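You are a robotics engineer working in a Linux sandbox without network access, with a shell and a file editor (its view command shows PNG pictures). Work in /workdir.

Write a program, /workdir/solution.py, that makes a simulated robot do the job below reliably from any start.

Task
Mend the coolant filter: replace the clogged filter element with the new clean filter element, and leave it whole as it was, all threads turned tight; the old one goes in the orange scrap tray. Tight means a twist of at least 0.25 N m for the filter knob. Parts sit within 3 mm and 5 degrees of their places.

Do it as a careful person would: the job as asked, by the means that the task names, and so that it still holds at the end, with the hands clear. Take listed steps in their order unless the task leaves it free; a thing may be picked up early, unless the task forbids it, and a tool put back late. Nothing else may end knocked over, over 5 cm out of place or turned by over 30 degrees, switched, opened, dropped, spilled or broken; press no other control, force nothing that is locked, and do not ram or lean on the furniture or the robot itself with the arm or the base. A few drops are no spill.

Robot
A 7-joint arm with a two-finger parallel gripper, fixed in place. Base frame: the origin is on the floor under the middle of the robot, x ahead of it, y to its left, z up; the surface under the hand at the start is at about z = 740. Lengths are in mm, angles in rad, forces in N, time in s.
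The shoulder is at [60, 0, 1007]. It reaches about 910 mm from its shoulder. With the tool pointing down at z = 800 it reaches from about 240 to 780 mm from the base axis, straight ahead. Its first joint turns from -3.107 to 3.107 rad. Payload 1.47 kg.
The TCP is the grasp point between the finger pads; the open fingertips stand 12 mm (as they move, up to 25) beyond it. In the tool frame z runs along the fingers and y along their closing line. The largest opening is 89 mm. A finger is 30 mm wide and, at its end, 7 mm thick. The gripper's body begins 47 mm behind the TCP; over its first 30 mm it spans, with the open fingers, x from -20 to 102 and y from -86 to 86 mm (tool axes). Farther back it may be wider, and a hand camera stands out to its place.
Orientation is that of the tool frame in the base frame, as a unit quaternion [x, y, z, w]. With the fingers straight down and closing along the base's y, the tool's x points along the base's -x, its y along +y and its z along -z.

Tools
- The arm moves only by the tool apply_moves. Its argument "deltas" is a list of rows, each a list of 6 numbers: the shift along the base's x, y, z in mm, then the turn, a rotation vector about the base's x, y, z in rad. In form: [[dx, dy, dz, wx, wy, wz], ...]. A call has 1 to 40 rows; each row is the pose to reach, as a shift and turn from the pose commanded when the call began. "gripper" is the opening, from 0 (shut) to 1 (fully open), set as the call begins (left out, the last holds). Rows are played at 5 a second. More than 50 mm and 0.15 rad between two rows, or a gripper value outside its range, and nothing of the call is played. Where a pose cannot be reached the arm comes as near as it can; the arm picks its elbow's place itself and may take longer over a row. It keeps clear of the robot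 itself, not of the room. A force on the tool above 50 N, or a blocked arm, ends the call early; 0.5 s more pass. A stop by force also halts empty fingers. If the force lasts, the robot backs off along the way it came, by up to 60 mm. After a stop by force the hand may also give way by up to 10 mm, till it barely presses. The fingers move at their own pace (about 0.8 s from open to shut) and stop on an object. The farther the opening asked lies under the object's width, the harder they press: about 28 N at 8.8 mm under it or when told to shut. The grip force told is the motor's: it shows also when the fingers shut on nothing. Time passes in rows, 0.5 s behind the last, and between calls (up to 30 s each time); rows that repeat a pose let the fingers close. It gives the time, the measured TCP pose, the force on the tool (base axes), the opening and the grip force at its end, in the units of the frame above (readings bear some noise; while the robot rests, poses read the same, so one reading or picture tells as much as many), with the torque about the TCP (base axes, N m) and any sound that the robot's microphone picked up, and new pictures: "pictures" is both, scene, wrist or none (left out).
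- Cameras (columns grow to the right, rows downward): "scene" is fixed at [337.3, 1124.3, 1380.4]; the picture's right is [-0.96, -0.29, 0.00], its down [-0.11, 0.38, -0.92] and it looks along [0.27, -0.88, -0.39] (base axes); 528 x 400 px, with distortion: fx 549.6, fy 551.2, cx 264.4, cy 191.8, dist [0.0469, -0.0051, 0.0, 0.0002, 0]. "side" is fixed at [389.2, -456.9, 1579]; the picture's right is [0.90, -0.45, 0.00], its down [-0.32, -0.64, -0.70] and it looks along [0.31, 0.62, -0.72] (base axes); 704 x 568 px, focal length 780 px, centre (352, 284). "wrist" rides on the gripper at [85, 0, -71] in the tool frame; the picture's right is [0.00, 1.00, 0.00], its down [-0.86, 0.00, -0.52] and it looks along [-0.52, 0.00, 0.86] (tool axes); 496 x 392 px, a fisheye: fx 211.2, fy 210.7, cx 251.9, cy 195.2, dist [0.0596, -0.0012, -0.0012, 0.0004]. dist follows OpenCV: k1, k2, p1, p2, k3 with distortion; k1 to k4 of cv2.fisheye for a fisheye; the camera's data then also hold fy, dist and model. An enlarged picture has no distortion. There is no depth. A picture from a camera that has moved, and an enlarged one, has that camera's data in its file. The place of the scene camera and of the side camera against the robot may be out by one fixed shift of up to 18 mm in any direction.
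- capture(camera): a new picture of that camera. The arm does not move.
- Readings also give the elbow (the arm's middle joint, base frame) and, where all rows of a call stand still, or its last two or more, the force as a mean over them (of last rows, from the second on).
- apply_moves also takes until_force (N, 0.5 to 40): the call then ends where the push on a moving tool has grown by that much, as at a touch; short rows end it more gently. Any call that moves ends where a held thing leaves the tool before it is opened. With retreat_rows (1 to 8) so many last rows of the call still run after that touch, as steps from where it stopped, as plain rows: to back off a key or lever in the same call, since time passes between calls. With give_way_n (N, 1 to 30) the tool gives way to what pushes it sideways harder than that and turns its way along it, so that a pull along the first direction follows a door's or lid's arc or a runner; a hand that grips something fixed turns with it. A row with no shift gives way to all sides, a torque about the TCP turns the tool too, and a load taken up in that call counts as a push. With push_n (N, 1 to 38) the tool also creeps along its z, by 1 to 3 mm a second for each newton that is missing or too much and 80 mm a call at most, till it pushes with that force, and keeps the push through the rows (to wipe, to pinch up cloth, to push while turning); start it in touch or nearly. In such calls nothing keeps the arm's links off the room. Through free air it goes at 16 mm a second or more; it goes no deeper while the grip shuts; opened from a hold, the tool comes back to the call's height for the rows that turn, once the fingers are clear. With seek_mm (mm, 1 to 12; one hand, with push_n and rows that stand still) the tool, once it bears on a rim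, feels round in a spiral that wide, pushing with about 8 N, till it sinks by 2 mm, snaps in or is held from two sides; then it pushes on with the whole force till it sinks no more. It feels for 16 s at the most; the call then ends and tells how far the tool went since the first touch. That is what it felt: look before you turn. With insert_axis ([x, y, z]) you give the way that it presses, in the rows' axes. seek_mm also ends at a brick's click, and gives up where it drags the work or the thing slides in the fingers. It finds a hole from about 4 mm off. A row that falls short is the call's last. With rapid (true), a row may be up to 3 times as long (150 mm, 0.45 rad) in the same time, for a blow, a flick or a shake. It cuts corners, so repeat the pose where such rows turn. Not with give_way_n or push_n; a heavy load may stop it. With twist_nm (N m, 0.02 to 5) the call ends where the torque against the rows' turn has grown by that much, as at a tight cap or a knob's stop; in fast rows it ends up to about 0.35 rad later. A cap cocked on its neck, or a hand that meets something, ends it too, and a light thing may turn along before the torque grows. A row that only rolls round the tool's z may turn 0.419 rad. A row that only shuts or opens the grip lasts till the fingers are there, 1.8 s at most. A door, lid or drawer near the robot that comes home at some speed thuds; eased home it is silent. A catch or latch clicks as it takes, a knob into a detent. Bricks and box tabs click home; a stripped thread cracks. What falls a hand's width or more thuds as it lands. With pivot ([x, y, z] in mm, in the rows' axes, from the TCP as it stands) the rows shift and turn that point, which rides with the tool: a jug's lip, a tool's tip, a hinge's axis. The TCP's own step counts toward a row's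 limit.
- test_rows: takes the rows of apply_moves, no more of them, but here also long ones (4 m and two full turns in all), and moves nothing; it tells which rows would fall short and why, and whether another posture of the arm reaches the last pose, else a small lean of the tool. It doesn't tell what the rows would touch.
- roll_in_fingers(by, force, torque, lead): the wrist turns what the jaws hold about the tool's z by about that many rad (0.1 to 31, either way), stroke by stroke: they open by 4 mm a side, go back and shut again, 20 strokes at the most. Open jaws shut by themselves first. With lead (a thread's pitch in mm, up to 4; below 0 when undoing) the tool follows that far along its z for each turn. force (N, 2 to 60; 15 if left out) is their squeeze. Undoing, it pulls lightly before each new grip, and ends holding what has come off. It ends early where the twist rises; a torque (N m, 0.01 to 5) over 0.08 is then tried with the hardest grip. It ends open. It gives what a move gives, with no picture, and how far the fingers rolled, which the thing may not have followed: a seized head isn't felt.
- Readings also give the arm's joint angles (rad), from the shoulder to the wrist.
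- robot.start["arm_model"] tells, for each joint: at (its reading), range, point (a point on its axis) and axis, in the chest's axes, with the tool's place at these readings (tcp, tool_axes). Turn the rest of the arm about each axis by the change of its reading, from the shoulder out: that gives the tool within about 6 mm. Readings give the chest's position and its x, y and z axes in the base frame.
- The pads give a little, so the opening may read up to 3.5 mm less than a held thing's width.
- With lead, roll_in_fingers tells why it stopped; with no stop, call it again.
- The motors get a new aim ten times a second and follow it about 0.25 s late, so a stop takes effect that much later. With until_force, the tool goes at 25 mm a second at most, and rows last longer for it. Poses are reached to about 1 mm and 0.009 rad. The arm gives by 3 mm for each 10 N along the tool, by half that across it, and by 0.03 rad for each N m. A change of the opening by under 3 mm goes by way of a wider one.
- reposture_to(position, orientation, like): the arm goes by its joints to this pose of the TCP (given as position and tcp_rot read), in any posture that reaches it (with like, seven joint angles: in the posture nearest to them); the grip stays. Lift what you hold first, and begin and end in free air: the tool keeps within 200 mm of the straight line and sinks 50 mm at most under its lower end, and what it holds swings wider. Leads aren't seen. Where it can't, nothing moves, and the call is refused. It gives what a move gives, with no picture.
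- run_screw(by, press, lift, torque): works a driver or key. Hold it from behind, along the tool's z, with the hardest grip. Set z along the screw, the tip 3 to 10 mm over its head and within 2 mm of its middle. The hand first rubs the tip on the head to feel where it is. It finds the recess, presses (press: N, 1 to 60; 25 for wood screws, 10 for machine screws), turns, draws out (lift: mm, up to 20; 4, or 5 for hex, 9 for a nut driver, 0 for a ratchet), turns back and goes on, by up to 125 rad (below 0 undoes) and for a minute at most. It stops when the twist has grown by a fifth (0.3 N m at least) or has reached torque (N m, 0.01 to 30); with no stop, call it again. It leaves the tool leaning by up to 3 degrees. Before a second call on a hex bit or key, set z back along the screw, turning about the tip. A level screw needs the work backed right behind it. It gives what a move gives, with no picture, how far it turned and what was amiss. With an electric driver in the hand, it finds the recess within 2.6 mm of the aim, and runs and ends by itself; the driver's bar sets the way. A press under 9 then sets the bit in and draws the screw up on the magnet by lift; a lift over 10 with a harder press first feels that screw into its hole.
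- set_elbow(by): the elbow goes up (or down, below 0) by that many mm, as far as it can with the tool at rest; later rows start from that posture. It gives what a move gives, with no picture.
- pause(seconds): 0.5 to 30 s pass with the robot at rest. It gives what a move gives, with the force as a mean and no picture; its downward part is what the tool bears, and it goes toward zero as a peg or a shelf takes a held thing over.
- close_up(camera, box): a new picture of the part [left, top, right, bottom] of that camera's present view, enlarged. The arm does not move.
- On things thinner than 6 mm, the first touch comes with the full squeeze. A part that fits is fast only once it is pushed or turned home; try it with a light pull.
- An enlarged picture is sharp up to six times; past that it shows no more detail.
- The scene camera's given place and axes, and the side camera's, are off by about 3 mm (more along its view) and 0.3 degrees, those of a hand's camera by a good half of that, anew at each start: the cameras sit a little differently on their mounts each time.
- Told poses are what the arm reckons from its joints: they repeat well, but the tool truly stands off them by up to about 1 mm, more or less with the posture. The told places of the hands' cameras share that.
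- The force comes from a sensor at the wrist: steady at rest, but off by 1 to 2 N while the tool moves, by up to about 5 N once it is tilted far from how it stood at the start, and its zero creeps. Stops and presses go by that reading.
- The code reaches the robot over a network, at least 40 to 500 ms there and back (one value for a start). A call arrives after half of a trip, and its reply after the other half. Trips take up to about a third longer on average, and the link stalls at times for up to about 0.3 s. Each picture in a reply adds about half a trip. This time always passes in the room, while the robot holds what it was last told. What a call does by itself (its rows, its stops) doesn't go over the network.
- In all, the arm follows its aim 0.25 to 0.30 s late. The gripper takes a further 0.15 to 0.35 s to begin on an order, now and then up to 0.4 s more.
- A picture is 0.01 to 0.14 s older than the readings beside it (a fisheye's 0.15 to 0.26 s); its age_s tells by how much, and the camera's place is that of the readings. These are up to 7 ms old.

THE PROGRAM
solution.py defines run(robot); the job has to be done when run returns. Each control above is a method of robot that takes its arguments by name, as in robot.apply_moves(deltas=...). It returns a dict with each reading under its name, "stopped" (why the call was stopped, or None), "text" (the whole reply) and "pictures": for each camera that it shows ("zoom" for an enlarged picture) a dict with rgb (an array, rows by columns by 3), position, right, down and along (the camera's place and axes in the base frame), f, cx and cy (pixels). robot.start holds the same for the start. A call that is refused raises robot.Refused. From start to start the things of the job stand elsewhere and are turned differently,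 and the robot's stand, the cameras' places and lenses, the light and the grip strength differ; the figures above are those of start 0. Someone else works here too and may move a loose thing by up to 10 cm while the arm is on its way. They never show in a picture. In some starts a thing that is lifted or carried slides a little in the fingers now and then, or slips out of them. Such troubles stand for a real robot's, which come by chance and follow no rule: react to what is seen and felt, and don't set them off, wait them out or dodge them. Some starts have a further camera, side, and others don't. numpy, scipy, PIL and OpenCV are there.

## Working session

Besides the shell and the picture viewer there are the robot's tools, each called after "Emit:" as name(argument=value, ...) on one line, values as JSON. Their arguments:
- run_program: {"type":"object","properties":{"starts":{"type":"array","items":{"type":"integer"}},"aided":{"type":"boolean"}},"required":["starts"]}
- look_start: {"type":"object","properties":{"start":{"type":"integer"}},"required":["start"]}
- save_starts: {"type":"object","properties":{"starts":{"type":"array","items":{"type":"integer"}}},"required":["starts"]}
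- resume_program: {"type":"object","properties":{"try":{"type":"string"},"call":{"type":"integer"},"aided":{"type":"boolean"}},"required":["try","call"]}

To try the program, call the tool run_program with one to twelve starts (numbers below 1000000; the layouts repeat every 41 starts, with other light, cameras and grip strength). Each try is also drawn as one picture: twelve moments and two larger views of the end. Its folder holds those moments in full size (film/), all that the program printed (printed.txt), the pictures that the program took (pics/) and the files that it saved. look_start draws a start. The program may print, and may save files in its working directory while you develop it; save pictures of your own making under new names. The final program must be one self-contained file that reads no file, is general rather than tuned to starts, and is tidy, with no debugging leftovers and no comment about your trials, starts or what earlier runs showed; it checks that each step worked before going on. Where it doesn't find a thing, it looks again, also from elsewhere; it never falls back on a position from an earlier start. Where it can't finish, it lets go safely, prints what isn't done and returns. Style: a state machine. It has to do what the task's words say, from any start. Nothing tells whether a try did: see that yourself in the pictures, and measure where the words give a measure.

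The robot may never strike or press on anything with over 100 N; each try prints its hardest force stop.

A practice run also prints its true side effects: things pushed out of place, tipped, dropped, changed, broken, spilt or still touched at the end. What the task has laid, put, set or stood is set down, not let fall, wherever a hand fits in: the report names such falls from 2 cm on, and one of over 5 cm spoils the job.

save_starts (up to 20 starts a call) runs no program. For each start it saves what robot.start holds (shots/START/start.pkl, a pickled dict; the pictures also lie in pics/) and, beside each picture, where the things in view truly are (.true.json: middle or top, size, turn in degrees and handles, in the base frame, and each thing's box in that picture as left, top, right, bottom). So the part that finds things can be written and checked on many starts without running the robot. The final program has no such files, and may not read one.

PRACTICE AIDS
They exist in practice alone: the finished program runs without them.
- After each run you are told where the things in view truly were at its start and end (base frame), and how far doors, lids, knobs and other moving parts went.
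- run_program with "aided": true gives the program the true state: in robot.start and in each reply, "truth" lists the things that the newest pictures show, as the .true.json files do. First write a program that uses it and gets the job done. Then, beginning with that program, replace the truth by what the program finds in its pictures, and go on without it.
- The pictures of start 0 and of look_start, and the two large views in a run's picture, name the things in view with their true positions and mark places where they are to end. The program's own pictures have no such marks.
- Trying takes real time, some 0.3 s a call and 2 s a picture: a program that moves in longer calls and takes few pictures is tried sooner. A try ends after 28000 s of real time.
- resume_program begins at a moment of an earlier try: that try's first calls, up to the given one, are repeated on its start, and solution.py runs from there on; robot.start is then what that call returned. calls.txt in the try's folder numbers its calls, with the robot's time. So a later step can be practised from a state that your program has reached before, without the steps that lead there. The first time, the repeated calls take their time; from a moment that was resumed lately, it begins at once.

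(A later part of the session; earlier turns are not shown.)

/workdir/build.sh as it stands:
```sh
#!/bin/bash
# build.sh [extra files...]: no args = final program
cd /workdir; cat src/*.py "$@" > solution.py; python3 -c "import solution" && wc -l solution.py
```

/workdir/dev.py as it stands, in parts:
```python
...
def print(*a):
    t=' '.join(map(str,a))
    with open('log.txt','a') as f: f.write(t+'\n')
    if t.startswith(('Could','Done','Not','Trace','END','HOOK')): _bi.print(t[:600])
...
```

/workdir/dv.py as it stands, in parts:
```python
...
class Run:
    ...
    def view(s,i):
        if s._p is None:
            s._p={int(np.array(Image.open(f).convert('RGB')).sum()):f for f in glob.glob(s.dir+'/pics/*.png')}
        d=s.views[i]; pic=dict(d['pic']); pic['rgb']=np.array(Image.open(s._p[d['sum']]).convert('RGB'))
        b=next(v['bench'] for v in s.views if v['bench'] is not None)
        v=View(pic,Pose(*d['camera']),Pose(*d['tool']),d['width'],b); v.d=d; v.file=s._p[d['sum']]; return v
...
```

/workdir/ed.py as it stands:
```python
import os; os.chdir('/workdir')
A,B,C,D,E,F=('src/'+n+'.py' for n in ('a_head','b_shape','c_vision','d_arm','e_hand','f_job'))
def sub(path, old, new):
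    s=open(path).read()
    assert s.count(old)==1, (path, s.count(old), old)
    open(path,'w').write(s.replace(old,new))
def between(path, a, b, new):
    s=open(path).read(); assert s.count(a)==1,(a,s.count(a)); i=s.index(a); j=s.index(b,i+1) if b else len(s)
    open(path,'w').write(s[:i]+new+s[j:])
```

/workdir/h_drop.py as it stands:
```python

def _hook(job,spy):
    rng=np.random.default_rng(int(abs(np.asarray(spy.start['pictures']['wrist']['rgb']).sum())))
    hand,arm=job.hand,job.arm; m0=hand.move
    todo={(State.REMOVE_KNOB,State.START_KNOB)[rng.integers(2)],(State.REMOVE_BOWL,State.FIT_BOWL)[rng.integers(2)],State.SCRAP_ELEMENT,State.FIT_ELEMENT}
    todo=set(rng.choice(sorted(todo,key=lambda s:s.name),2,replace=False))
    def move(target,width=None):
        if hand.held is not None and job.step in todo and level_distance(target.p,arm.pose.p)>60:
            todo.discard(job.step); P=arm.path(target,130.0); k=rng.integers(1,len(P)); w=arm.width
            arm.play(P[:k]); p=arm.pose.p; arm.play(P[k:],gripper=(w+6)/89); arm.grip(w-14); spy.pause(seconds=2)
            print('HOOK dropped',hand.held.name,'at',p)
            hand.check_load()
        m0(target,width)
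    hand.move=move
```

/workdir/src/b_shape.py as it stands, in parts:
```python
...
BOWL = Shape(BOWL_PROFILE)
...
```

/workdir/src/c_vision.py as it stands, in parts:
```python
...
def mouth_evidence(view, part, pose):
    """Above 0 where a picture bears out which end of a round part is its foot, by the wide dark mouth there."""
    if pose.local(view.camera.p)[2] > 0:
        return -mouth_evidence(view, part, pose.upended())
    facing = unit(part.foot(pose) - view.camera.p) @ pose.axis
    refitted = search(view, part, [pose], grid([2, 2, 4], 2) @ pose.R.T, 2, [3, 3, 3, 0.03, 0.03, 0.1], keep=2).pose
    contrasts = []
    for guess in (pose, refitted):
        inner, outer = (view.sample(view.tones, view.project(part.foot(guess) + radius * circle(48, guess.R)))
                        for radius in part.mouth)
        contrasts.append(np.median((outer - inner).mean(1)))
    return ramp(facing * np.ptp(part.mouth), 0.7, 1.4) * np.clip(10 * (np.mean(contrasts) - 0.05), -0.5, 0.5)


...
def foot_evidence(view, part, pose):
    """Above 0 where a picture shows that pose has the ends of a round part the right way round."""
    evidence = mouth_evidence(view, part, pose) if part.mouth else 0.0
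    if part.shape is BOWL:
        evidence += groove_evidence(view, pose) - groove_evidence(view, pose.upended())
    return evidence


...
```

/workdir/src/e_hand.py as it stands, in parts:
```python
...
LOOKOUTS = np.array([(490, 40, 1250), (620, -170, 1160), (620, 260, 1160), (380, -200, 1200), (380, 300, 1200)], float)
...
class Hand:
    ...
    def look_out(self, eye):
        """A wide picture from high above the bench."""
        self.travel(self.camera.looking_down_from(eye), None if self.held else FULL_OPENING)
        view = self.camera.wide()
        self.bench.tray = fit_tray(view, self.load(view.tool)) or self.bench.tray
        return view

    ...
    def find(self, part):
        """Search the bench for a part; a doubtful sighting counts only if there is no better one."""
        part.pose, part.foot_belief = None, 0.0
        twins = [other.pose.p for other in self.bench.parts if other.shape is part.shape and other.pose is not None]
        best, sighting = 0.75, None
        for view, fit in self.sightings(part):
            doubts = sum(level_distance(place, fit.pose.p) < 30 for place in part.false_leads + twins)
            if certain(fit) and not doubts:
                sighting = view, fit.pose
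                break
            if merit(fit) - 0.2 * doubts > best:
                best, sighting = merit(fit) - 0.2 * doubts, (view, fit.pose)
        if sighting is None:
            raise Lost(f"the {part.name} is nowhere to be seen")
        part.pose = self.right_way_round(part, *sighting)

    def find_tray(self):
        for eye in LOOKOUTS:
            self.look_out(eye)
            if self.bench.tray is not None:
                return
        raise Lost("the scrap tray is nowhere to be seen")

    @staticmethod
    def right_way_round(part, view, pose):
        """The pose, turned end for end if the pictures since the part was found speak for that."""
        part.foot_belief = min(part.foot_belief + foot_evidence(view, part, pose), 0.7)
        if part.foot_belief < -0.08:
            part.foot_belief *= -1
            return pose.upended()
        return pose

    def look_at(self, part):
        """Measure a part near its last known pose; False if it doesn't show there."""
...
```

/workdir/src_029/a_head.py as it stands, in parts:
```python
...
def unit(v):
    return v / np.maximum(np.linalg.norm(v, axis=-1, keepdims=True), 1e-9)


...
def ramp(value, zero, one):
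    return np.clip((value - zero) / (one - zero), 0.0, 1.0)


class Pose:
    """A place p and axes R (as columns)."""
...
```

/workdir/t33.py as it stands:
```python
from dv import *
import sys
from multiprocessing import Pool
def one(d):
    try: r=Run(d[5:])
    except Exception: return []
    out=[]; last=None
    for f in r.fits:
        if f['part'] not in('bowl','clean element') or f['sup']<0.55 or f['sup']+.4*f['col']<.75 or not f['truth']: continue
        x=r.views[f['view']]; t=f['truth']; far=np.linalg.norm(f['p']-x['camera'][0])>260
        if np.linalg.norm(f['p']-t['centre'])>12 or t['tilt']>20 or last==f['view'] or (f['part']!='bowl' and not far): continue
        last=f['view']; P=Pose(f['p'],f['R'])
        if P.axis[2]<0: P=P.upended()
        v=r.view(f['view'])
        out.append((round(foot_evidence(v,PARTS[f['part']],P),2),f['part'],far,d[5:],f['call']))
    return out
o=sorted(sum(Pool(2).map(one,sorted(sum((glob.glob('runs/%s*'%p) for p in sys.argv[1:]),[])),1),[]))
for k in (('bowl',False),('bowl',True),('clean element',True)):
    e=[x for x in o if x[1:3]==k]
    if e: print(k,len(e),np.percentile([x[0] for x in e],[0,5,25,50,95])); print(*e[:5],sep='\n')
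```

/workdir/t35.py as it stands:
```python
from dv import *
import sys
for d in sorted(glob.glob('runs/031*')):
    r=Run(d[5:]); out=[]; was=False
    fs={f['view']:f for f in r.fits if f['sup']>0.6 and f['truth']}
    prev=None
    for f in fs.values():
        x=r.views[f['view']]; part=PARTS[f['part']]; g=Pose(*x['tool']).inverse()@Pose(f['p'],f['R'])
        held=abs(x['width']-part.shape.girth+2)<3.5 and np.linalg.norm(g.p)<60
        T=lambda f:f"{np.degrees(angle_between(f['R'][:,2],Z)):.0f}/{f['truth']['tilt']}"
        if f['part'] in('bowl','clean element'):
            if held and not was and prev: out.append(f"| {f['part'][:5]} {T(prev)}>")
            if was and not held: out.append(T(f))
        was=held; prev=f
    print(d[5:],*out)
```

```bash
cd /workdir && python3 - <<'E'
from ed import *
sub(C,'''        contrasts.append(np.median((outer - inner).mean(1)))
    return ramp(facing * np.ptp(part.mouth), 0.7, 1.4) * np.clip(10 * (np.mean(contrasts) - 0.05), -0.5, 0.5)''','''        contrasts.append(np.median(np.abs((outer - inner).mean(1))))
    return ramp(facing * np.ptp(part.mouth), 0.7, 1.4) * np.clip(10 * (np.mean(contrasts) - 0.065), -0.5, 0.5)''')
sub(C,"by the wide dark mouth there","by the wider mouth there")
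sub(E,'''        part.pose = self.right_way_round(part, *sighting)
''','''        part.pose = self.right_way_round(part, *sighting)
        if part.mouth and part.foot_belief < 0.15:
            self.look_at_end(part)

    def look_at_end(self, part):
        """Look at a part from the lookout that best shows one of its ends."""
        self.look_out(LOOKOUTS[np.argmax(np.abs(unit(LOOKOUTS - part.pose.p) @ part.pose.axis))])
        self.look_at(part)
''')
E
python3 t30.py 022 023 024 025 026 027 028 031; python3 t33.py 024 025 026 027 028 031
```

```text
bowl far 46 wrong 2 none 2 right 42
bowl near 120 wrong 1 none 3 right 116
clean element far 16 wrong 0 none 14 right 2
clean element near 78 wrong 2 none 58 right 18
('bowl', False) 872 [-0.3   0.05  0.21  0.42  0.5 ]
(np.float64(-0.3), 'bowl', np.False_, '026_start168', 281)
(np.float64(-0.13), 'bowl', np.False_, '025_start164', 231)
(np.float64(-0.09), 'bowl', np.False_, '026_start176', 68)
(np.float64(-0.08), 'bowl', np.False_, '031_start379', 100)
(np.float64(-0.07), 'bowl', np.False_, '025_start183', 173)
('bowl', True) 33 [0.48 0.5  0.5  0.5  0.5 ]
(np.float64(0.48), 'bowl', np.True_, '026_start167', 142)
(np.float64(0.5), 'bowl', np.True_, '025_start166', 157)
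(np.float64(0.5), 'bowl', np.True_, '025_start177', 86)
(np.float64(0.5), 'bowl', np.True_, '025_start177', 94)
(np.float64(0.5), 'bowl', np.True_, '025_start182', 269)
('clean element', True) 99 [0.35 0.42 0.5  0.5  0.5 ]
(np.float64(0.35), 'clean element', np.True_, '025_start177', 200)
(np.float64(0.39), 'clean element', np.True_, '025_start179', 290)
(np.float64(0.4), 'clean element', np.True_, '025_start169', 191)
(np.float64(0.4), 'clean element', np.True_, '026_start216', 157)
(np.float64(0.41), 'clean element', np.True_, '025_start175', 242)
```

```bash
cd /workdir && python3 - <<'E'
from ed import *
sub(C,'''        contrasts.append(np.median(np.abs((outer - inner).mean(1))))
''','''        shade = (outer - inner).mean(1)
        contrasts.append(np.median(shade if part.shape is BOWL else np.abs(shade)))
''')
sub(C,"- 0.065)","- 0.06)")
sub(C,'''by the wider mouth there."""''','''by the wider mouth there.

    The bowl's mouth is dark; an element's is a chamfer, which may also catch the light.
    """''')
E
python3 t30.py 022 023 024 025 026 027 028 031; python3 t33.py 024 025 026 027 028 031
sed -e "s/^    todo={(State.*/    todo={(State.REMOVE_BOWL,State.FIT_BOWL)[rng.integers(2)],State.FIT_ELEMENT}/" h_drop.py > h_drop2.py; ./build.sh dev.py h_drop2.py
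```

```text
bowl far 46 wrong 1 none 2 right 43
bowl near 120 wrong 1 none 3 right 116
clean element far 16 wrong 0 none 14 right 2
clean element near 78 wrong 2 none 58 right 18
('bowl', False) 872 [0.04 0.36 0.45 0.5  0.5 ]
(np.float64(0.04), 'bowl', np.False_, '031_start379', 314)
(np.float64(0.07), 'bowl', np.False_, '025_start179', 333)
(np.float64(0.07), 'bowl', np.False_, '028_start248', 190)
(np.float64(0.22), 'bowl', np.False_, '031_start379', 320)
(np.float64(0.23), 'bowl', np.False_, '024_start136', 238)
('bowl', True) 33 [0.48 0.5  0.5  0.5  0.5 ]
(np.float64(0.48), 'bowl', np.True_, '026_start167', 142)
(np.float64(0.5), 'bowl', np.True_, '025_start166', 157)
(np.float64(0.5), 'bowl', np.True_, '025_start177', 86)
(np.float64(0.5), 'bowl', np.True_, '025_start177', 94)
(np.float64(0.5), 'bowl', np.True_, '025_start182', 269)
('clean element', True) 99 [0.3  0.37 0.5  0.5  0.5 ]
(np.float64(0.3), 'clean element', np.True_, '025_start177', 200)
(np.float64(0.34), 'clean element', np.True_, '025_start179', 290)
(np.float64(0.35), 'clean element', np.True_, '025_start169', 191)
(np.float64(0.35), 'clean element', np.True_, '026_start216', 157)
(np.float64(0.36), 'clean element', np.True_, '025_start175', 242)
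1855 solution.py
```

Emit:
run_program(starts=[410,412,413,415,417,419,421,423,425,426,428,429], aided=true)

```text
start 410: the program ran to its end; ended at 765 s after 258 calls; force stops 0; side effects: none; picture: runs/032_start410/film.png
truly, at the start (base frame, mm): clean filter element middle [621.0, 6.0, 775.0], turned 100.0 degrees; filter bowl middle [730.0, 30.0, 817.0], turned -90.0 degrees; filter knob middle [729.0, 30.0, 873.0], turned -90.0 degrees; orange scrap tray top [648.0, 258.0, 744.0], turned -55.0 degrees
truly, at the end (base frame, mm): clean filter element middle [730.0, 29.0, 811.0], turned 112.0 degrees; filter bowl middle [730.0, 31.0, 817.0], turned -99.0 degrees; filter knob middle [729.0, 29.0, 873.0], turned -29.0 degrees; clogged filter element middle [648.0, 253.0, 779.0], turned -63.0 degrees; orange scrap tray top [648.0, 258.0, 744.0], turned -55.0 degrees
HOOK dropped clean element at [707.85  26.26 940.8 ]
Could not fit the clean element: the clean element slipped out of the fingers
HOOK dropped bowl at [721.44  28.36 952.18]
Could not put the bowl back: the bowl slipped out of the fingers
Done: the element is changed, the old one is in the tray, the knob bears 0.43 N m.
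END INSPECT {'FIT_ELEMENT': 1, 'FIT_BOWL': 1}

start 412: the program ran to its end; ended at 858 s after 339 calls; force stops 0; side effects: none; picture: runs/032_start412/film.png
truly, at the start (base frame, mm): clean filter element middle [444.0, -83.0, 775.0], turned -170.0 degrees; filter bowl middle [680.0, -20.0, 817.0], turned -90.0 degrees; filter knob middle [679.0, -20.0, 873.0], turned -90.0 degrees; orange scrap tray top [565.0, 181.0, 744.0], turned -99.0 degrees; scrap tray middle [565.0, 181.0, 757.0], turned -99.0 degrees
truly, at the end (base frame, mm): clean filter element middle [680.0, -19.0, 811.0], turned 164.0 degrees; filter bowl middle [680.0, -19.0, 817.0], turned -48.0 degrees; filter knob middle [679.0, -21.0, 873.0], turned -32.0 degrees; clogged filter element middle [568.0, 185.0, 779.0], turned -78.0 degrees; orange scrap tray top [565.0, 181.0, 744.0], turned -99.0 degrees; scrap tray middle [565.0, 181.0, 757.0], turned -99.0 degrees
HOOK dropped bowl at [627.55 -64.28 951.94]
Could not lift off the bowl: the bowl slipped out of the fingers
HOOK dropped clean element at [628.48 -17.91 990.32]
Could not fit the clean element: the clean element slipped out of the fingers
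Done: the element is changed, the old one is in the tray, the knob bears 0.43 N m.
END INSPECT {'REMOVE_BOWL': 1, 'FIT_ELEMENT': 1}

start 413: the program ran to its end; ended at 909 s after 337 calls; force stops 0; side effects: none; picture: runs/032_start413/film.png
truly, at the start (base frame, mm): clean filter element middle [703.0, 88.0, 775.0], turned 47.0 degrees; filter bowl middle [630.0, 30.0, 817.0], turned -90.0 degrees; filter knob middle [629.0, 30.0, 873.0], turned -90.0 degrees; orange scrap tray top [511.0, 286.0, 744.0], turned -80.0 degrees; scrap tray middle [511.0, 286.0, 757.0], turned -80.0 degrees
truly, at the end (base frame, mm): clean filter element middle [630.0, 30.0, 811.0], turned -153.0 degrees; filter bowl middle [630.0, 31.0, 817.0], turned -30.0 degrees; filter knob middle [630.0, 29.0, 873.0], turned 8.0 degrees; clogged filter element middle [512.0, 288.0, 779.0], turned -70.0 degrees; orange scrap tray top [511.0, 286.0, 744.0], turned -80.0 degrees
HOOK dropped bowl at [604.48 -12.56 951.96]
Could not lift off the bowl: the bowl slipped out of the fingers
HOOK dropped clean element at [690.75  78.6  940.32]
Could not fit the clean element: the clean element slipped out of the fingers
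Could not put the bowl back: a move was stopped: stopped in row 18: the held thing left the tool; the commanded pose is now the measured one
Done: the element is changed, the old one is in the tray, the knob bears 0.42 N m.
END INSPECT {'REMOVE_BOWL': 1, 'FIT_ELEMENT': 1, 'FIT_BOWL': 1}

start 415: the program ran to its end; ended at 968 s after 389 calls; force stops 0; side effects: none; picture: runs/032_start415/film.png
truly, at the start (base frame, mm): clean filter element middle [489.0, 82.0, 775.0], turned -140.0 degrees; filter bowl middle [630.0, 80.0, 817.0], turned -90.0 degrees; filter knob middle [629.0, 80.0, 873.0], turned -90.0 degrees; orange scrap tray top [645.0, 328.0, 744.0], turned -103.0 degrees
truly, at the end (base frame, mm): clean filter element middle [631.0, 80.0, 811.0], turned -50.0 degrees; filter bowl middle [631.0, 80.0, 817.0], turned 53.0 degrees; filter knob middle [630.0, 79.0, 873.0], turned 15.0 degrees; clogged filter element middle [645.0, 324.0, 779.0], turned -68.0 degrees; orange scrap tray top [645.0, 328.0, 744.0], turned -103.0 degrees
HOOK dropped clean element at [496.87  82.55 940.68]
Could not fit the clean element: the clean element slipped out of the fingers
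HOOK dropped bowl at [506.93 195.16 951.91]
Could not put the bowl back: the bowl slipped out of the fingers
Done: the element is changed, the old one is in the tray, the knob bears 0.48 N m.
END INSPECT {'FIT_ELEMENT': 1, 'FIT_BOWL': 1}

start 417: the program ran to its end; ended at 1326 s after 518 calls; force stops 0; side effects: none; picture: runs/032_start417/film.png
truly, at the start (base frame, mm): clean filter element middle [460.0, 59.0, 775.0], turned -159.0 degrees; filter bowl middle [630.0, 130.0, 817.0], turned -90.0 degrees; filter knob middle [629.0, 130.0, 873.0], turned -90.0 degrees; orange scrap tray top [614.0, 378.0, 744.0], turned -80.0 degrees
truly, at the end (base frame, mm): clean filter element middle [631.0, 130.0, 811.0], turned -147.0 degrees; filter bowl middle [631.0, 130.0, 817.0], turned 170.0 degrees; filter knob middle [630.0, 129.0, 873.0], turned 20.0 degrees; clogged filter element middle [615.0, 380.0, 779.0], turned -73.0 degrees; orange scrap tray top [614.0, 378.0, 744.0], turned -80.0 degrees
HOOK dropped clean element at [587.29 113.02 940.59]
Could not fit the clean element: the clean element slipped out of the fingers
Could not put the bowl back: a move was stopped: stopped in row 8: the held thing left the tool; the commanded pose is now the measured one
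HOOK dropped bowl at [611.35  11.57 952.28]
Could not put the bowl back: the bowl slipped out of the fingers
Could not put the bowl back: a move was stopped: stopped in row 15: the held thing left the tool; the commanded pose is now the measured one
Done: the element is changed, the old one is in the tray, the knob bears 0.50 N m.
END INSPECT {'FIT_ELEMENT': 1, 'FIT_BOWL': 3}

start 419: the program ran to its end; ended at 770 s after 301 calls; force stops 0; side effects: none; picture: runs/032_start419/film.png
truly, at the start (base frame, mm): clean filter element middle [704.0, -123.0, 775.0], turned -150.0 degrees; filter bowl middle [680.0, 130.0, 817.0], turned -90.0 degrees; filter knob middle [679.0, 130.0, 873.0], turned -90.0 degrees; orange scrap tray top [564.0, 311.0, 744.0], turned -118.0 degrees
truly, at the end (base frame, mm): clean filter element middle [680.0, 130.0, 811.0], turned -107.0 degrees; filter bowl middle [680.0, 130.0, 817.0], turned -32.0 degrees; filter knob middle [679.0, 129.0, 873.0], turned -58.0 degrees; clogged filter element middle [564.0, 309.0, 779.0], turned -75.0 degrees; orange scrap tray top [564.0, 311.0, 744.0], turned -118.0 degrees
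HOOK dropped clean element at [693.9  -21.15 940.96]
Could not fit the clean element: the clean element slipped out of the fingers
HOOK dropped bowl at [611.05  55.75 952.06]
Could not put the bowl back: the bowl slipped out of the fingers
Done: the element is changed, the old one is in the tray, the knob bears 0.57 N m.
END INSPECT {'FIT_ELEMENT': 1, 'FIT_BOWL': 1}

start 421: the program ran to its end; ended at 1041 s after 407 calls; force stops 0; side effects: none; picture: runs/032_start421/film.png
truly, at the start (base frame, mm): clean filter element middle [644.0, -45.0, 775.0], turned -89.0 degrees; filter bowl middle [630.0, 130.0, 817.0], turned -90.0 degrees; filter knob middle [629.0, 130.0, 873.0], turned -90.0 degrees; orange scrap tray top [515.0, 335.0, 744.0], turned -115.0 degrees; scrap tray middle [515.0, 335.0, 757.0], turned -115.0 degrees
truly, at the end (base frame, mm): clean filter element middle [630.0, 131.0, 811.0], turned -58.0 degrees; filter bowl middle [630.0, 131.0, 817.0], turned 100.0 degrees; filter knob middle [630.0, 129.0, 873.0], turned -16.0 degrees; clogged filter element middle [516.0, 336.0, 779.0], turned -73.0 degrees; orange scrap tray top [515.0, 335.0, 744.0], turned -115.0 degrees
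HOOK dropped bowl at [565.72  24.24 952.1 ]
Could not lift off the bowl: the bowl slipped out of the fingers
HOOK dropped clean element at [696.49 -79.41 920.57]
Could not fit the clean element: the clean element slipped out of the fingers
Done: the element is changed, the old one is in the tray, the knob bears 0.44 N m.
END INSPECT {'REMOVE_BOWL': 1, 'FIT_ELEMENT': 1}

start 423: the program ran to its end; ended at 1795 s after 643 calls; force stops 0; side effects: none; picture: runs/032_start423/film.png
truly, at the start (base frame, mm): clean filter element middle [439.0, -93.0, 775.0], turned 28.0 degrees; filter bowl middle [630.0, 80.0, 817.0], turned -90.0 degrees; filter knob middle [629.0, 80.0, 873.0], turned -90.0 degrees; orange scrap tray top [562.0, 290.0, 744.0], turned -55.0 degrees
truly, at the end (base frame, mm): clean filter element middle [630.0, 80.0, 811.0], turned 32.0 degrees; filter bowl middle [630.0, 80.0, 817.0], turned -128.0 degrees; filter knob middle [630.0, 79.0, 873.0], turned 16.0 degrees; clogged filter element middle [560.0, 293.0, 779.0], turned -68.0 degrees; orange scrap tray top [562.0, 290.0, 744.0], turned -55.0 degrees
Could not fit the clean element: a move was stopped: stopped in row 8: the held thing left the tool; the commanded pose is now the measured one
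HOOK dropped clean element at [578.02  25.85 940.15]
Could not fit the clean element: the clean element slipped out of the fingers
Could not fit the clean element: the hand does not get to the clean element
Could not fit the clean element: the clean element is out of reach
Could not fit the clean element: the clean element slipped out of the fingers
HOOK dropped bowl at [626.28  72.61 951.83]
Could not put the bowl back: the bowl slipped out of the fingers
Done: the element is changed, the old one is in the tray, the knob bears 0.43 N m.
END INSPECT {'FIT_ELEMENT': 5, 'FIT_BOWL': 1}

start 425: the program ran to its end; ended at 1137 s after 436 calls; force stops 0; side effects: none; picture: runs/032_start425/film.png
truly, at the start (base frame, mm): clean filter element middle [566.0, -49.0, 775.0], turned 84.0 degrees; filter bowl middle [630.0, 130.0, 817.0], turned -90.0 degrees; filter knob middle [629.0, 130.0, 873.0], turned -90.0 degrees; orange scrap tray top [456.0, 244.0, 744.0], turned -102.0 degrees; scrap tray middle [456.0, 244.0, 757.0], turned -102.0 degrees
truly, at the end (base frame, mm): clean filter element middle [630.0, 131.0, 811.0], turned -30.0 degrees; filter bowl middle [630.0, 131.0, 817.0], turned 158.0 degrees; filter knob middle [630.0, 129.0, 873.0], turned -15.0 degrees; clogged filter element middle [459.0, 245.0, 779.0], turned -73.0 degrees; orange scrap tray top [456.0, 244.0, 744.0], turned -102.0 degrees; scrap tray middle [456.0, 244.0, 757.0], turned -102.0 degrees
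HOOK dropped clean element at [590.57  17.7  940.51]
Could not fit the clean element: the clean element slipped out of the fingers
HOOK dropped bowl at [658.89  33.14 951.99]
Could not put the bowl back: the bowl slipped out of the fingers
Done: the element is changed, the old one is in the tray, the knob bears 0.53 N m.
END INSPECT {'FIT_ELEMENT': 1, 'FIT_BOWL': 1}

start 426: the program ran to its end; ended at 893 s after 370 calls; force stops 0; side effects: none; picture: runs/032_start426/film.png
truly, at the start (base frame, mm): clean filter element middle [814.0, -49.0, 775.0], turned -139.0 degrees; filter bowl middle [680.0, -20.0, 817.0], turned -90.0 degrees; filter knob middle [679.0, -20.0, 873.0], turned -90.0 degrees; orange scrap tray top [556.0, 201.0, 744.0], turned -128.0 degrees; scrap tray middle [556.0, 201.0, 757.0], turned -128.0 degrees
truly, at the end (base frame, mm): clean filter element middle [680.0, -19.0, 811.0], turned -87.0 degrees; filter bowl middle [680.0, -19.0, 817.0], turned 69.0 degrees; filter knob middle [679.0, -21.0, 873.0], turned -36.0 degrees; clogged filter element middle [560.0, 200.0, 779.0], turned -58.0 degrees; orange scrap tray top [556.0, 201.0, 744.0], turned -128.0 degrees; scrap tray middle [556.0, 201.0, 757.0], turned -128.0 degrees
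HOOK dropped clean element at [770.55 -83.23 938.47]
Could not fit the clean element: the clean element slipped out of the fingers
Could not fit the clean element: a move was stopped: stopped in row 9: the held thing left the tool; the commanded pose is now the measured one
HOOK dropped bowl at [ 577.62 -122.35  952.22]
Could not put the bowl back: the bowl slipped out of the fingers
Could not put the bowl back: a move was stopped: stopped in row 17: the held thing left the tool; the commanded pose is now the measured one
Done: the element is changed, the old one is in the tray, the knob bears 0.50 N m.
END INSPECT {'FIT_ELEMENT': 2, 'FIT_BOWL': 2}

start 428: the program ran to its end; ended at 1227 s after 478 calls; force stops 0; side effects: none; picture: runs/032_start428/film.png
truly, at the start (base frame, mm): clean filter element middle [485.0, -239.0, 775.0], turned 54.0 degrees; filter bowl middle [630.0, -20.0, 817.0], turned -90.0 degrees; filter knob middle [629.0, -20.0, 873.0], turned -90.0 degrees; orange scrap tray top [498.0, 225.0, 744.0], turned -107.0 degrees
truly, at the end (base frame, mm): clean filter element middle [630.0, -20.0, 811.0], turned 36.0 degrees; filter bowl middle [629.0, -20.0, 817.0], turned 158.0 degrees; filter knob middle [630.0, -21.0, 873.0], turned 3.0 degrees; clogged filter element middle [500.0, 224.0, 779.0], turned -57.0 degrees; orange scrap tray top [498.0, 225.0, 744.0], turned -107.0 degrees; scrap tray middle [498.0, 225.0, 757.0], turned -107.0 degrees
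HOOK dropped bowl at [628.29 -27.53 952.34]
Could not lift off the bowl: the bowl slipped out of the fingers
HOOK dropped clean element at [ 550.43 -139.5   940.01]
Could not fit the clean element: the clean element slipped out of the fingers
Could not fit the clean element: a move was stopped: stopped in row 8: the held thing left the tool; the commanded pose is now the measured one
Could not put the bowl back: a move was stopped: stopped in row 14: the held thing left the tool; the commanded pose is now the measured one
Could not put the bowl back: a move was stopped: stopped in row 8: the held thing left the tool; the commanded pose is now the measured one
Done: the element is changed, the old one is in the tray, the knob bears 0.42 N m.
END INSPECT {'REMOVE_BOWL': 1, 'FIT_ELEMENT': 2, 'FIT_BOWL': 2}

start 429: the program ran to its end; ended at 901 s after 319 calls; force stops 0; side effects: none; picture: runs/032_start429/film.png
truly, at the start (base frame, mm): clean filter element middle [680.0, -100.0, 775.0], turned 162.0 degrees; filter bowl middle [730.0, 80.0, 817.0], turned -90.0 degrees; filter knob middle [729.0, 80.0, 873.0], turned -90.0 degrees; orange scrap tray top [612.0, 258.0, 744.0], turned -69.0 degrees; scrap tray middle [612.0, 258.0, 757.0], turned -69.0 degrees
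truly, at the end (base frame, mm): clean filter element middle [730.0, 81.0, 811.0], turned -54.0 degrees; filter bowl middle [730.0, 80.0, 817.0], turned -132.0 degrees; filter knob middle [729.0, 79.0, 873.0], turned -26.0 degrees; clogged filter element middle [612.0, 261.0, 779.0], turned -67.0 degrees; orange scrap tray top [612.0, 258.0, 744.0], turned -69.0 degrees
HOOK dropped bowl at [547.64 -35.1  952.62]
Could not lift off the bowl: the bowl slipped out of the fingers
HOOK dropped clean element at [ 675.87 -143.41  920.59]
Could not fit the clean element: the clean element slipped out of the fingers
Done: the element is changed, the old one is in the tray, the knob bears 0.57 N m.
END INSPECT {'REMOVE_BOWL': 1, 'FIT_ELEMENT': 1}
```

```bash
cd /workdir; sed -i 's/runs\/031/runs\/032/' t35.py; python3 t35.py
```

```text
032_start410 | bowl 180/0> 0/0 | clean 179/0> 179/0 | bowl 180/0> 6/7 | bowl 173/7> 180/0
032_start412 | bowl 180/0> 90/90 | clean 179/0> 90/90 | clean 90/90> 180/0 | clean 179/0> 180/0 | bowl 90/90> 90/90 | bowl 91/90> 179/0 | bowl 180/0> 180/0
032_start413 | bowl 180/0> 91/90 | clean 179/0> 90/90 | clean 90/90> 90/90 | clean 91/90> 180/0 | clean 180/0> 180/0 | bowl 90/90> 0/0 | bowl 180/0> 180/0
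032_start415 | bowl 180/0> 0/0 | clean 180/0> 89/90 | clean 90/90> 91/90 | clean 91/90> 180/0 | clean 179/0> 180/0 | bowl 180/0> 90/90 | bowl 90/90> 179/0 | bowl 180/0> 180/0
032_start417 | bowl 180/0> 0/0 | clean 179/0> 179/0 | bowl 90/90> 90/90 | bowl 91/90> 180/0 | bowl 180/0> 1/180 | bowl 180/180> 90/90 | bowl 90/90> 177/180 | bowl 180/180> 90/90 | bowl 91/90> 179/0 | bowl 0/0> 180/0
032_start419 | bowl 180/0> 0/0 | clean 179/0> 179/0 | clean 179/0> 180/0 | bowl 180/0> 91/90 | bowl 90/90> 0/0 | bowl 180/0> 180/0
032_start421 | bowl 180/0> 81/91 | clean 90/90> 90/90 | clean 90/90> 89/90 | clean 91/90> 180/0 | clean 179/0> 180/0 | bowl 90/90> 90/90 | bowl 90/90> 180/0 | bowl 179/0> 180/0
032_start423 | bowl 180/0> 180/0 | clean 180/0> 90/90 | clean 90/90> 90/90 | clean 91/90> 90/90 | clean 90/90> 180/0 | clean 179/0> 180/0 | bowl 180/0> 7/7 | bowl 180/0> 180/0
032_start425 | bowl 180/0> 180/0 | clean 179/0> 91/90 | clean 90/90> 90/90 | clean 90/90> 180/180 | clean 179/180> 90/90 | clean 90/90> 180/0 | clean 179/0> 180/0 | bowl 180/0> 179/180 | bowl 179/180> 90/90 | bowl 91/90> 180/0 | bowl 180/0> 180/0
032_start426 | bowl 180/0> 0/0 | clean 180/0> 89/90 | clean 90/90> 90/90 | clean 91/90> 180/0 | clean 179/0> 180/0 | bowl 180/0> 92/89 | bowl 89/89> 180/0 | bowl 180/0> 180/0
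032_start428 | bowl 180/0> 90/90 | clean 180/0> 90/90 | clean 90/90> 91/90 | clean 91/90> 180/180 | clean 179/180> 90/90 | clean 90/90> 180/0 | clean 180/0> 179/0 | bowl 91/90> 180/180 | bowl 180/180> 90/90 | bowl 91/90> 179/0 | bowl 180/0> 180/0
032_start429 | bowl 180/0> 90/90 | clean 90/90> 90/90 | clean 90/90> 179/0 | clean 179/0> 180/0 | bowl 90/90> 0/0 | bowl 180/0> 180/0
```

```bash
cd /workdir && awk '/HOOK dropped clean/{p=1} p&&/FIT \[|Could|==/{print substr($0,1,230); n++} n>60{exit}' runs/032_start423/log.txt; python3 - <<'E'
from dv import *
for n in (425,428):
    r=Run(f'032_start{n}'); out=[]
    for f in {f['view']:f for f in r.fits if f['sup']>0.5 and f['truth'] and f['part']=='clean element'}.values():
        v=r.view(f['view']); P=Pose(f['p'],f['R'])
        if 45<f['truth']['tilt']: out.append(f"[{f['call']}] t{f['truth']['tilt']} d{np.linalg.norm(P.p-v.camera.p):.0f} f{unit(P.p-v.camera.p)@P.axis:.2f} e{foot_evidence(v,new,P):.2f};")
    print(n,*out[:22])
E
```

```text
Could not fit the clean element: the clean element slipped out of the fingers
== RECOVER t=501.7 call=146
== FIT_ELEMENT t=506.7 call=149
  FIT [153] clean element n=25 p=[580.77 -26.66 762.49] ax=[-0.63  0.77 -0.01] tilt=90.4 sup=0.94 col=1.00 intool=[-95.1   75.33 390.06] lean=-59.4 err=[-1.23 -0.66  1.49] ttilt=90 1.0s
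  FIT [153] clean element n=1 p=[581.01 -26.85 761.66] ax=[ 0.63 -0.77  0.01] tilt=89.5 sup=0.93 col=1.00 intool=[-95.35  75.54 390.88] lean=120.4 err=[-0.99 -0.85  0.66] ttilt=90 0.3s
  FIT [157] clean element n=1 p=[583.1  -30.   759.54] ax=[-0.63  0.77 -0.01] tilt=90.5 sup=0.85 col=0.94 intool=[-209.13  380.6   265.71] lean=129.5 err=[ 1.1  -4.   -1.46] ttilt=90 0.5s
  FIT [157] clean element n=1 p=[582.34 -28.85 760.96] ax=[ 0.63 -0.77  0.01] tilt=89.4 sup=0.92 col=0.96 intool=[-208.2   379.24  264.61] lean=-49.4 err=[ 0.34 -2.85 -0.04] ttilt=90 0.3s
  FIT [160] clean element n=1 p=[581.92 -26.5  762.44] ax=[ 0.64 -0.77  0.02] tilt=89.0 sup=0.93 col=0.98 intool=[  5.34  -3.05 104.23] lean=29.3 err=[-0.08 -0.5   1.44] ttilt=90 0.4s
  FIT [160] clean element n=1 p=[581.89 -26.47 762.45] ax=[-0.64  0.77 -0.02] tilt=90.9 sup=0.93 col=0.98 intool=[  5.34  -3.09 104.21] lean=-148.7 err=[-0.11 -0.47  1.45] ttilt=90 0.3s
  FIT [171] clean element n=25 p=[589.77 -20.8  764.15] ax=[-0.79  0.62 -0.01] tilt=90.5 sup=0.93 col=1.00 intool=[-85.57  69.89 393.87] lean=-59.5 err=[-0.23 -0.8   2.15] ttilt=90 0.8s
  FIT [171] clean element n=1 p=[590.04 -21.   763.15] ax=[ 0.79 -0.62  0.01] tilt=89.5 sup=0.94 col=1.00 intool=[-85.87  70.11 394.86] lean=120.5 err=[ 0.04 -1.    1.15] ttilt=90 0.2s
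  FIT [175] clean element n=1 p=[593.16 -23.16 762.03] ax=[-0.79  0.62 -0.01] tilt=90.4 sup=0.84 col=0.99 intool=[-195.44  383.54  269.35] lean=-63.0 err=[ 3.16 -3.16  0.03] ttilt=90 0.5s
  FIT [175] clean element n=1 p=[592.91 -22.87 762.38] ax=[ 0.79 -0.62  0.01] tilt=89.3 sup=0.92 col=1.00 intool=[-195.25  383.16  269.06] lean=115.7 err=[ 2.91 -2.87  0.38] ttilt=90 0.3s
  FIT [178] clean element n=1 p=[590.98 -20.47 763.08] ax=[ 0.79 -0.61  0.01] tilt=89.3 sup=0.92 col=1.00 intool=[ -3.44  -2.53 107.35] lean=20.8 err=[ 0.98 -0.47  1.08] ttilt=90 0.4s
  FIT [178] clean element n=1 p=[590.91 -20.63 762.94] ax=[-0.79  0.61 -0.01] tilt=90.7 sup=0.91 col=1.00 intool=[ -3.54  -2.48 107.55] lean=-159.4 err=[ 0.91 -0.63  0.94] ttilt=90 0.3s
  FIT [187] clean element n=25 p=[589.62 -20.87 763.04] ax=[-0.79  0.61 -0.01] tilt=90.4 sup=0.92 col=1.00 intool=[-86.17  70.33 394.98] lean=-59.4 err=[-0.38 -0.87  1.04] ttilt=90 0.9s
  FIT [187] clean element n=1 p=[589.82 -21.03 762.34] ax=[ 0.79 -0.61  0.01] tilt=89.5 sup=0.93 col=1.00 intool=[-86.38  70.5  395.67] lean=120.5 err=[-0.18 -1.03  0.34] ttilt=90 0.3s
  FIT [191] clean element n=1 p=[591.18 -22.96 760.8 ] ax=[-0.79  0.61 -0.01] tilt=90.4 sup=0.85 col=0.99 intool=[-198.89  380.6   270.61] lean=-61.4 err=[ 1.18 -2.96 -1.2 ] ttilt=90 0.5s
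  FIT [191] clean element n=1 p=[591.05 -22.84 760.92] ax=[ 0.79 -0.61  0.01] tilt=89.4 sup=0.93 col=1.00 intool=[-198.84  380.43  270.5 ] lean=117.4 err=[ 1.05 -2.84 -1.08] ttilt=90 0.3s
  FIT [194] clean element n=1 p=[589.36 -21.29 762.02] ax=[ 0.79 -0.62 -0.  ] tilt=90.0 sup=0.88 col=1.00 intool=[ -4.14  -2.05 107.83] lean=-131.5 err=[-0.64 -1.29  0.02] ttilt=90 0.4s
  FIT [194] clean element n=1 p=[589.46 -21.22 762.09] ax=[-0.79  0.61 -0.  ] tilt=90.0 sup=0.88 col=1.00 intool=[ -4.06  -2.02 107.72] lean=65.8 err=[-0.54 -1.22  0.09] ttilt=90 0.3s
  FIT [204] clean element n=25 p=[589.5  -21.23 762.5 ] ax=[-0.8   0.6  -0.01] tilt=90.4 sup=0.92 col=1.00 intool=[-87.46  71.03 395.  ] lean=-59.3 err=[-0.5  -1.23  1.5 ] ttilt=90 0.9s
  FIT [204] clean element n=1 p=[589.71 -21.38 761.76] ax=[ 0.8  -0.6   0.01] tilt=89.6 sup=0.94 col=1.00 intool=[-87.68  71.2  395.73] lean=120.7 err=[-0.29 -1.38  0.76] ttilt=90 0.3s
  FIT [208] clean element n=1 p=[590.96 -23.11 760.19] ax=[-0.8  0.6 -0. ] tilt=90.2 sup=0.84 col=1.00 intool=[-200.49  380.25  271.29] lean=-59.9 err=[ 0.96 -3.11 -0.81] ttilt=90 0.4s
  FIT [208] clean element n=1 p=[590.34 -22.21 761.31] ax=[ 0.8  -0.6   0.01] tilt=89.7 sup=0.91 col=1.00 intool=[-199.77  379.17  270.41] lean=119.6 err=[ 0.34 -2.21  0.31] ttilt=90 0.3s
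  FIT [211] clean element n=1 p=[591.03 -20.23 762.58] ax=[ 0.81 -0.59  0.01] tilt=89.3 sup=0.92 col=0.96 intool=[ -2.47   1.53 105.56] lean=4.3 err=[ 1.03 -0.23  1.58] ttilt=90 0.4s
  FIT [211] clean element n=1 p=[591.08 -20.14 762.65] ax=[-0.81  0.59 -0.01] tilt=90.7 sup=0.92 col=0.96 intool=[ -2.4    1.51 105.46] lean=-175.7 err=[ 1.08 -0.14  1.65] ttilt=90 0.3s
  FIT [220] clean element n=25 p=[590.06 -20.03 763.32] ax=[-0.8   0.6  -0.01] tilt=90.4 sup=0.91 col=1.00 intool=[-85.47  68.53 395.18] lean=-59.4 err=[ 0.06 -0.03  2.32] ttilt=90 0.9s
  FIT [220] clean element n=1 p=[590.34 -20.2  762.4 ] ax=[ 0.8  -0.6   0.01] tilt=89.5 sup=0.94 col=1.00 intool=[-85.73  68.73 396.11] lean=120.6 err=[ 0.34 -0.2   1.4 ] ttilt=90 0.3s
  FIT [224] clean element n=1 p=[591.55 -22.66 759.84] ax=[-0.8  0.6 -0. ] tilt=90.3 sup=0.84 col=0.99 intool=[-199.52  380.61  272.04] lean=-60.1 err=[ 1.55 -2.66 -1.16] ttilt=90 0.4s
  FIT [224] clean element n=1 p=[591.34 -22.4  760.13] ax=[ 0.8  -0.6   0.01] tilt=89.5 sup=0.91 col=1.00 intool=[-199.35  380.27  271.8 ] lean=118.8 err=[ 1.34 -2.4  -0.87] ttilt=90 0.3s
  FIT [227] clean element n=1 p=[590.57 -20.38 762.52] ax=[ 0.81 -0.59  0.01] tilt=89.6 sup=0.90 col=0.96 intool=[ -3.99   1.04 105.83] lean=2.1 err=[ 0.57 -0.38  1.52] ttilt=90 0.4s
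  FIT [227] clean element n=1 p=[590.56 -20.4  762.5 ] ax=[-0.81  0.59 -0.01] tilt=90.4 sup=0.90 col=0.96 intool=[ -4.01   1.05 105.86] lean=-177.9 err=[ 0.56 -0.4   1.5 ] ttilt=90 0.2s
  FIT [236] clean element n=25 p=[589.73 -21.62 762.3 ] ax=[-0.81  0.59 -0.01] tilt=90.5 sup=0.92 col=1.00 intool=[-87.78  71.82 394.96] lean=-59.4 err=[-0.27 -1.62  1.3 ] ttilt=90 1.0s
  FIT [236] clean element n=1 p=[589.96 -21.81 761.49] ax=[ 0.81 -0.59  0.01] tilt=89.5 sup=0.94 col=1.00 intool=[-88.02  72.04 395.76] lean=120.5 err=[-0.04 -1.81  0.49] ttilt=90 0.3s
  FIT [240] clean element n=1 p=[592.6  -22.75 760.63] ax=[-0.81  0.59 -0.01] tilt=90.5 sup=0.85 col=0.97 intool=[-197.49  382.37  270.86] lean=-62.5 err=[ 2.6  -2.75 -0.37] ttilt=90 0.5s
  FIT [240] clean element n=1 p=[592.52 -22.68 760.67] ax=[ 0.81 -0.59  0.01] tilt=89.3 sup=0.92 col=0.98 intool=[-197.48  382.27  270.82] lean=116.5 err=[ 2.52 -2.68 -0.33] ttilt=90 0.3s
  FIT [243] clean element n=1 p=[590.87 -20.57 762.23] ax=[ 0.81 -0.58  0.01] tilt=89.5 sup=0.90 col=0.97 intool=[ -3.84   0.88 106.88] lean=3.9 err=[ 0.87 -0.57  1.23] ttilt=90 0.4s
  FIT [243] clean element n=1 p=[590.93 -20.5  762.29] ax=[-0.81  0.58 -0.01] tilt=90.6 sup=0.90 col=0.97 intool=[ -3.78   0.88 106.78] lean=-176.0 err=[ 0.93 -0.5   1.29] ttilt=90 0.2s
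Could not fit the clean element: the hand does not get to the clean element
== RECOVER t=741.6 call=249
== FIT_ELEMENT t=749.4 call=252
  FIT [256] clean element n=25 p=[571.61 -47.78 763.37] ax=[-0.82  0.57 -0.01] tilt=90.5 sup=0.92 col=1.00 intool=[-103.17   96.45  383.43] lean=-59.6 err=[-0.39 -1.78  1.37] ttilt=90 0.8s
  FIT [256] clean element n=1 p=[571.74 -47.91 762.94] ax=[ 0.82 -0.57  0.01] tilt=89.5 sup=0.92 col=1.00 intool=[-103.29   96.59  383.87] lean=120.3 err=[-0.26 -1.91  0.94] ttilt=90 0.3s
  FIT [260] clean element n=1 p=[573.65 -49.97 761.06] ax=[-0.82  0.58 -0.01] tilt=90.5 sup=0.83 col=1.00 intool=[-224.94  389.08  253.69] lean=-61.4 err=[ 1.65 -3.97 -0.94] ttilt=90 0.4s
  FIT [260] clean element n=1 p=[573.31 -49.43 761.68] ax=[ 0.82 -0.57  0.01] tilt=89.4 sup=0.90 col=1.00 intool=[-224.52  388.46  253.23] lean=117.9 err=[ 1.31 -3.43 -0.32] ttilt=90 0.3s
  FIT [264] bowl n=25 p=[551.2  -93.5  781.74] ax=[-0.  0.  1.] tilt=0.2 sup=0.83 col=0.95 intool=[-114.23  138.89  355.5 ] lean=31.0 err=[ 0.2  -1.5   0.74] ttilt=0 0.8s
  FIT [264] bowl n=1 p=[551.16 -93.39 781.98] ax=[ 0. -0. -1.] tilt=179.8 sup=0.54 col=1.00 intool=[-114.14  138.78  355.29] lean=-149.0 err=[ 0.16 -1.39  0.98] ttilt=0 0.3s
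Could not fit the clean element: the clean element is out of reach
== RECOVER t=771.5 call=264
== FIT_ELEMENT t=778.1 call=266
  FIT [269] clean element n=25 p=[571.44 -47.24 763.95] ax=[-0.82  0.58 -0.01] tilt=90.6 sup=0.90 col=1.00 intool=[-103.18   94.97  383.57] lean=-59.6 err=[-0.56 -1.24  1.95] ttilt=90 1.0s
  FIT [270] clean element n=25 p=[617.24  57.95 757.2 ] ax=[1.   0.01 0.06] tilt=86.6 sup=0.44 col=0.77 intool=[-59.38  -5.54 417.89] lean=117.7 err=[ 45.24 103.95  -4.8 ] ttilt=90 0.9s
  FIT [270] clean element n=109 p=[610.75  74.8  846.55] ax=[-0.29 -0.17  0.94] tilt=19.6 sup=0.58 col=0.37 intool=[-17.45 -22.93 338.84] lean=13.3 err=[ 38.75 120.8   84.55] ttilt=90 2.3s
  FIT [270] clean element n=206 p=[602.86  62.45 847.87] ax=[ 0.98 -0.    0.18] tilt=79.5 sup=0.46 col=0.77 intool=[-24.46 -11.35 333.08] lean=110.5 err=[ 30.86 108.45  85.87] ttilt=90 1.9s
  FIT [271] clean element n=25 p=[560.36 293.34 777.57] ax=[-0. -0.  1.] tilt=0.3 sup=0.90 col=0.20 intool=[ -78.93 -245.14  382.36] lean=31.0 err=[-11.64 339.34  15.57] ttilt=90 0.8s
  FIT [272] clean element n=25 p=[745.07 312.56 764.68] ax=[-0.18  0.98  0.01] tilt=89.2 sup=0.33 col=0.68 intool=[  73.43 -247.38  489.31] lean=-50.3 err=[173.07 358.56   2.68] ttilt=90 0.8s
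  FIT [272] clean element n=206 p=[738.33 313.53 797.3 ] ax=[0.89 0.24 0.39] tilt=67.3 sup=0.32 col=0.72 intool=[  84.6  -248.97  457.96] lean=98.1 err=[166.33 359.53  35.3 ] ttilt=90 1.9s
  FIT [273] clean element n=25 p=[487.78  77.87 772.38] ax=[-0.  0.  1.] tilt=0.2 sup=0.27 col=0.60 intool=[-160.36  -37.26  339.26] lean=31.1 err=[-84.22 123.87  10.38] ttilt=90 0.8s
  FIT [273] clean element n=206 p=[484.22  66.92 789.72] ax=[-0.2   0.09  0.98] tilt=12.6 sup=0.20 col=0.59 intool=[-155.3   -26.7   322.06] lean=20.0 err=[-87.78 112.92  27.72] ttilt=90 1.7s
  FIT [274] clean element n=25 p=[ 175.04 -147.86  762.13] ax=[-0.57  0.82 -0.01] tilt=90.4 sup=0.39 col=0.75 intool=[-450.02  158.92  176.49] lean=-59.7 err=[-396.96 -101.86    0.13] ttilt=90 0.7s
425 [135] t90 d497 f0.01 e-0.00; [142] t90 d168 f0.21 e-0.00; [144] t90 d169 f0.21 e-0.00; [147] t90 d118 f0.03 e-0.00; [151] t90 d119 f0.03 e-0.00; [160] t90 d119 f0.03 e-0.00; [166] t90 d168 f0.21 e-0.00; [170] t90 d171 f0.45 e0.00; [173] t90 d121 f0.24 e-0.00; [177] t90 d122 f0.23 e-0.00; [182] t179 d122 f0.24 e-0.00; [188] t180 d173 f0.45 e0.00; [192] t180 d179 f0.89 e0.41; [196] t180 d175 f0.93 e0.50; [199] t180 d128 f0.99 e0.50; [203] t180 d128 f0.99 e0.38; [208] t89 d126 f0.98 e0.29; [212] t92 d126 f0.98 e0.49; [215] t90 d175 f0.91 e0.50; [219] t90 d172 f0.45 e-0.00; [222] t90 d121 f0.24 e-0.00; [226] t90 d123 f0.22 e-0.00;
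428 [142] t90 d514 f0.07 e0.00; [150] t90 d171 f0.20 e-0.00; [152] t90 d170 f0.21 e-0.00; [155] t90 d121 f0.03 e-0.00; [165] t90 d500 f0.06 e-0.00; [173] t90 d165 f0.18 e-0.00; [175] t90 d164 f0.18 e-0.00; [178] t90 d116 f0.41 e-0.00; [182] t90 d116 f0.41 e-0.00; [188] t90 d116 f0.41 e-0.00; [194] t90 d164 f0.17 e-0.00; [198] t90 d170 f0.44 e-0.00; [201] t90 d120 f0.24 e-0.00; [205] t90 d121 f0.23 e-0.00; [210] t180 d120 f0.24 e-0.00; [216] t180 d171 f0.46 e0.00; [220] t180 d178 f0.88 e0.50; [224] t180 d173 f0.94 e0.50; [227] t180 d127 f0.99 e0.50; [231] t180 d127 f0.99 e0.50; [236] t89 d126 f0.99 e0.50; [242] t90 d174 f0.93 e0.50;
```

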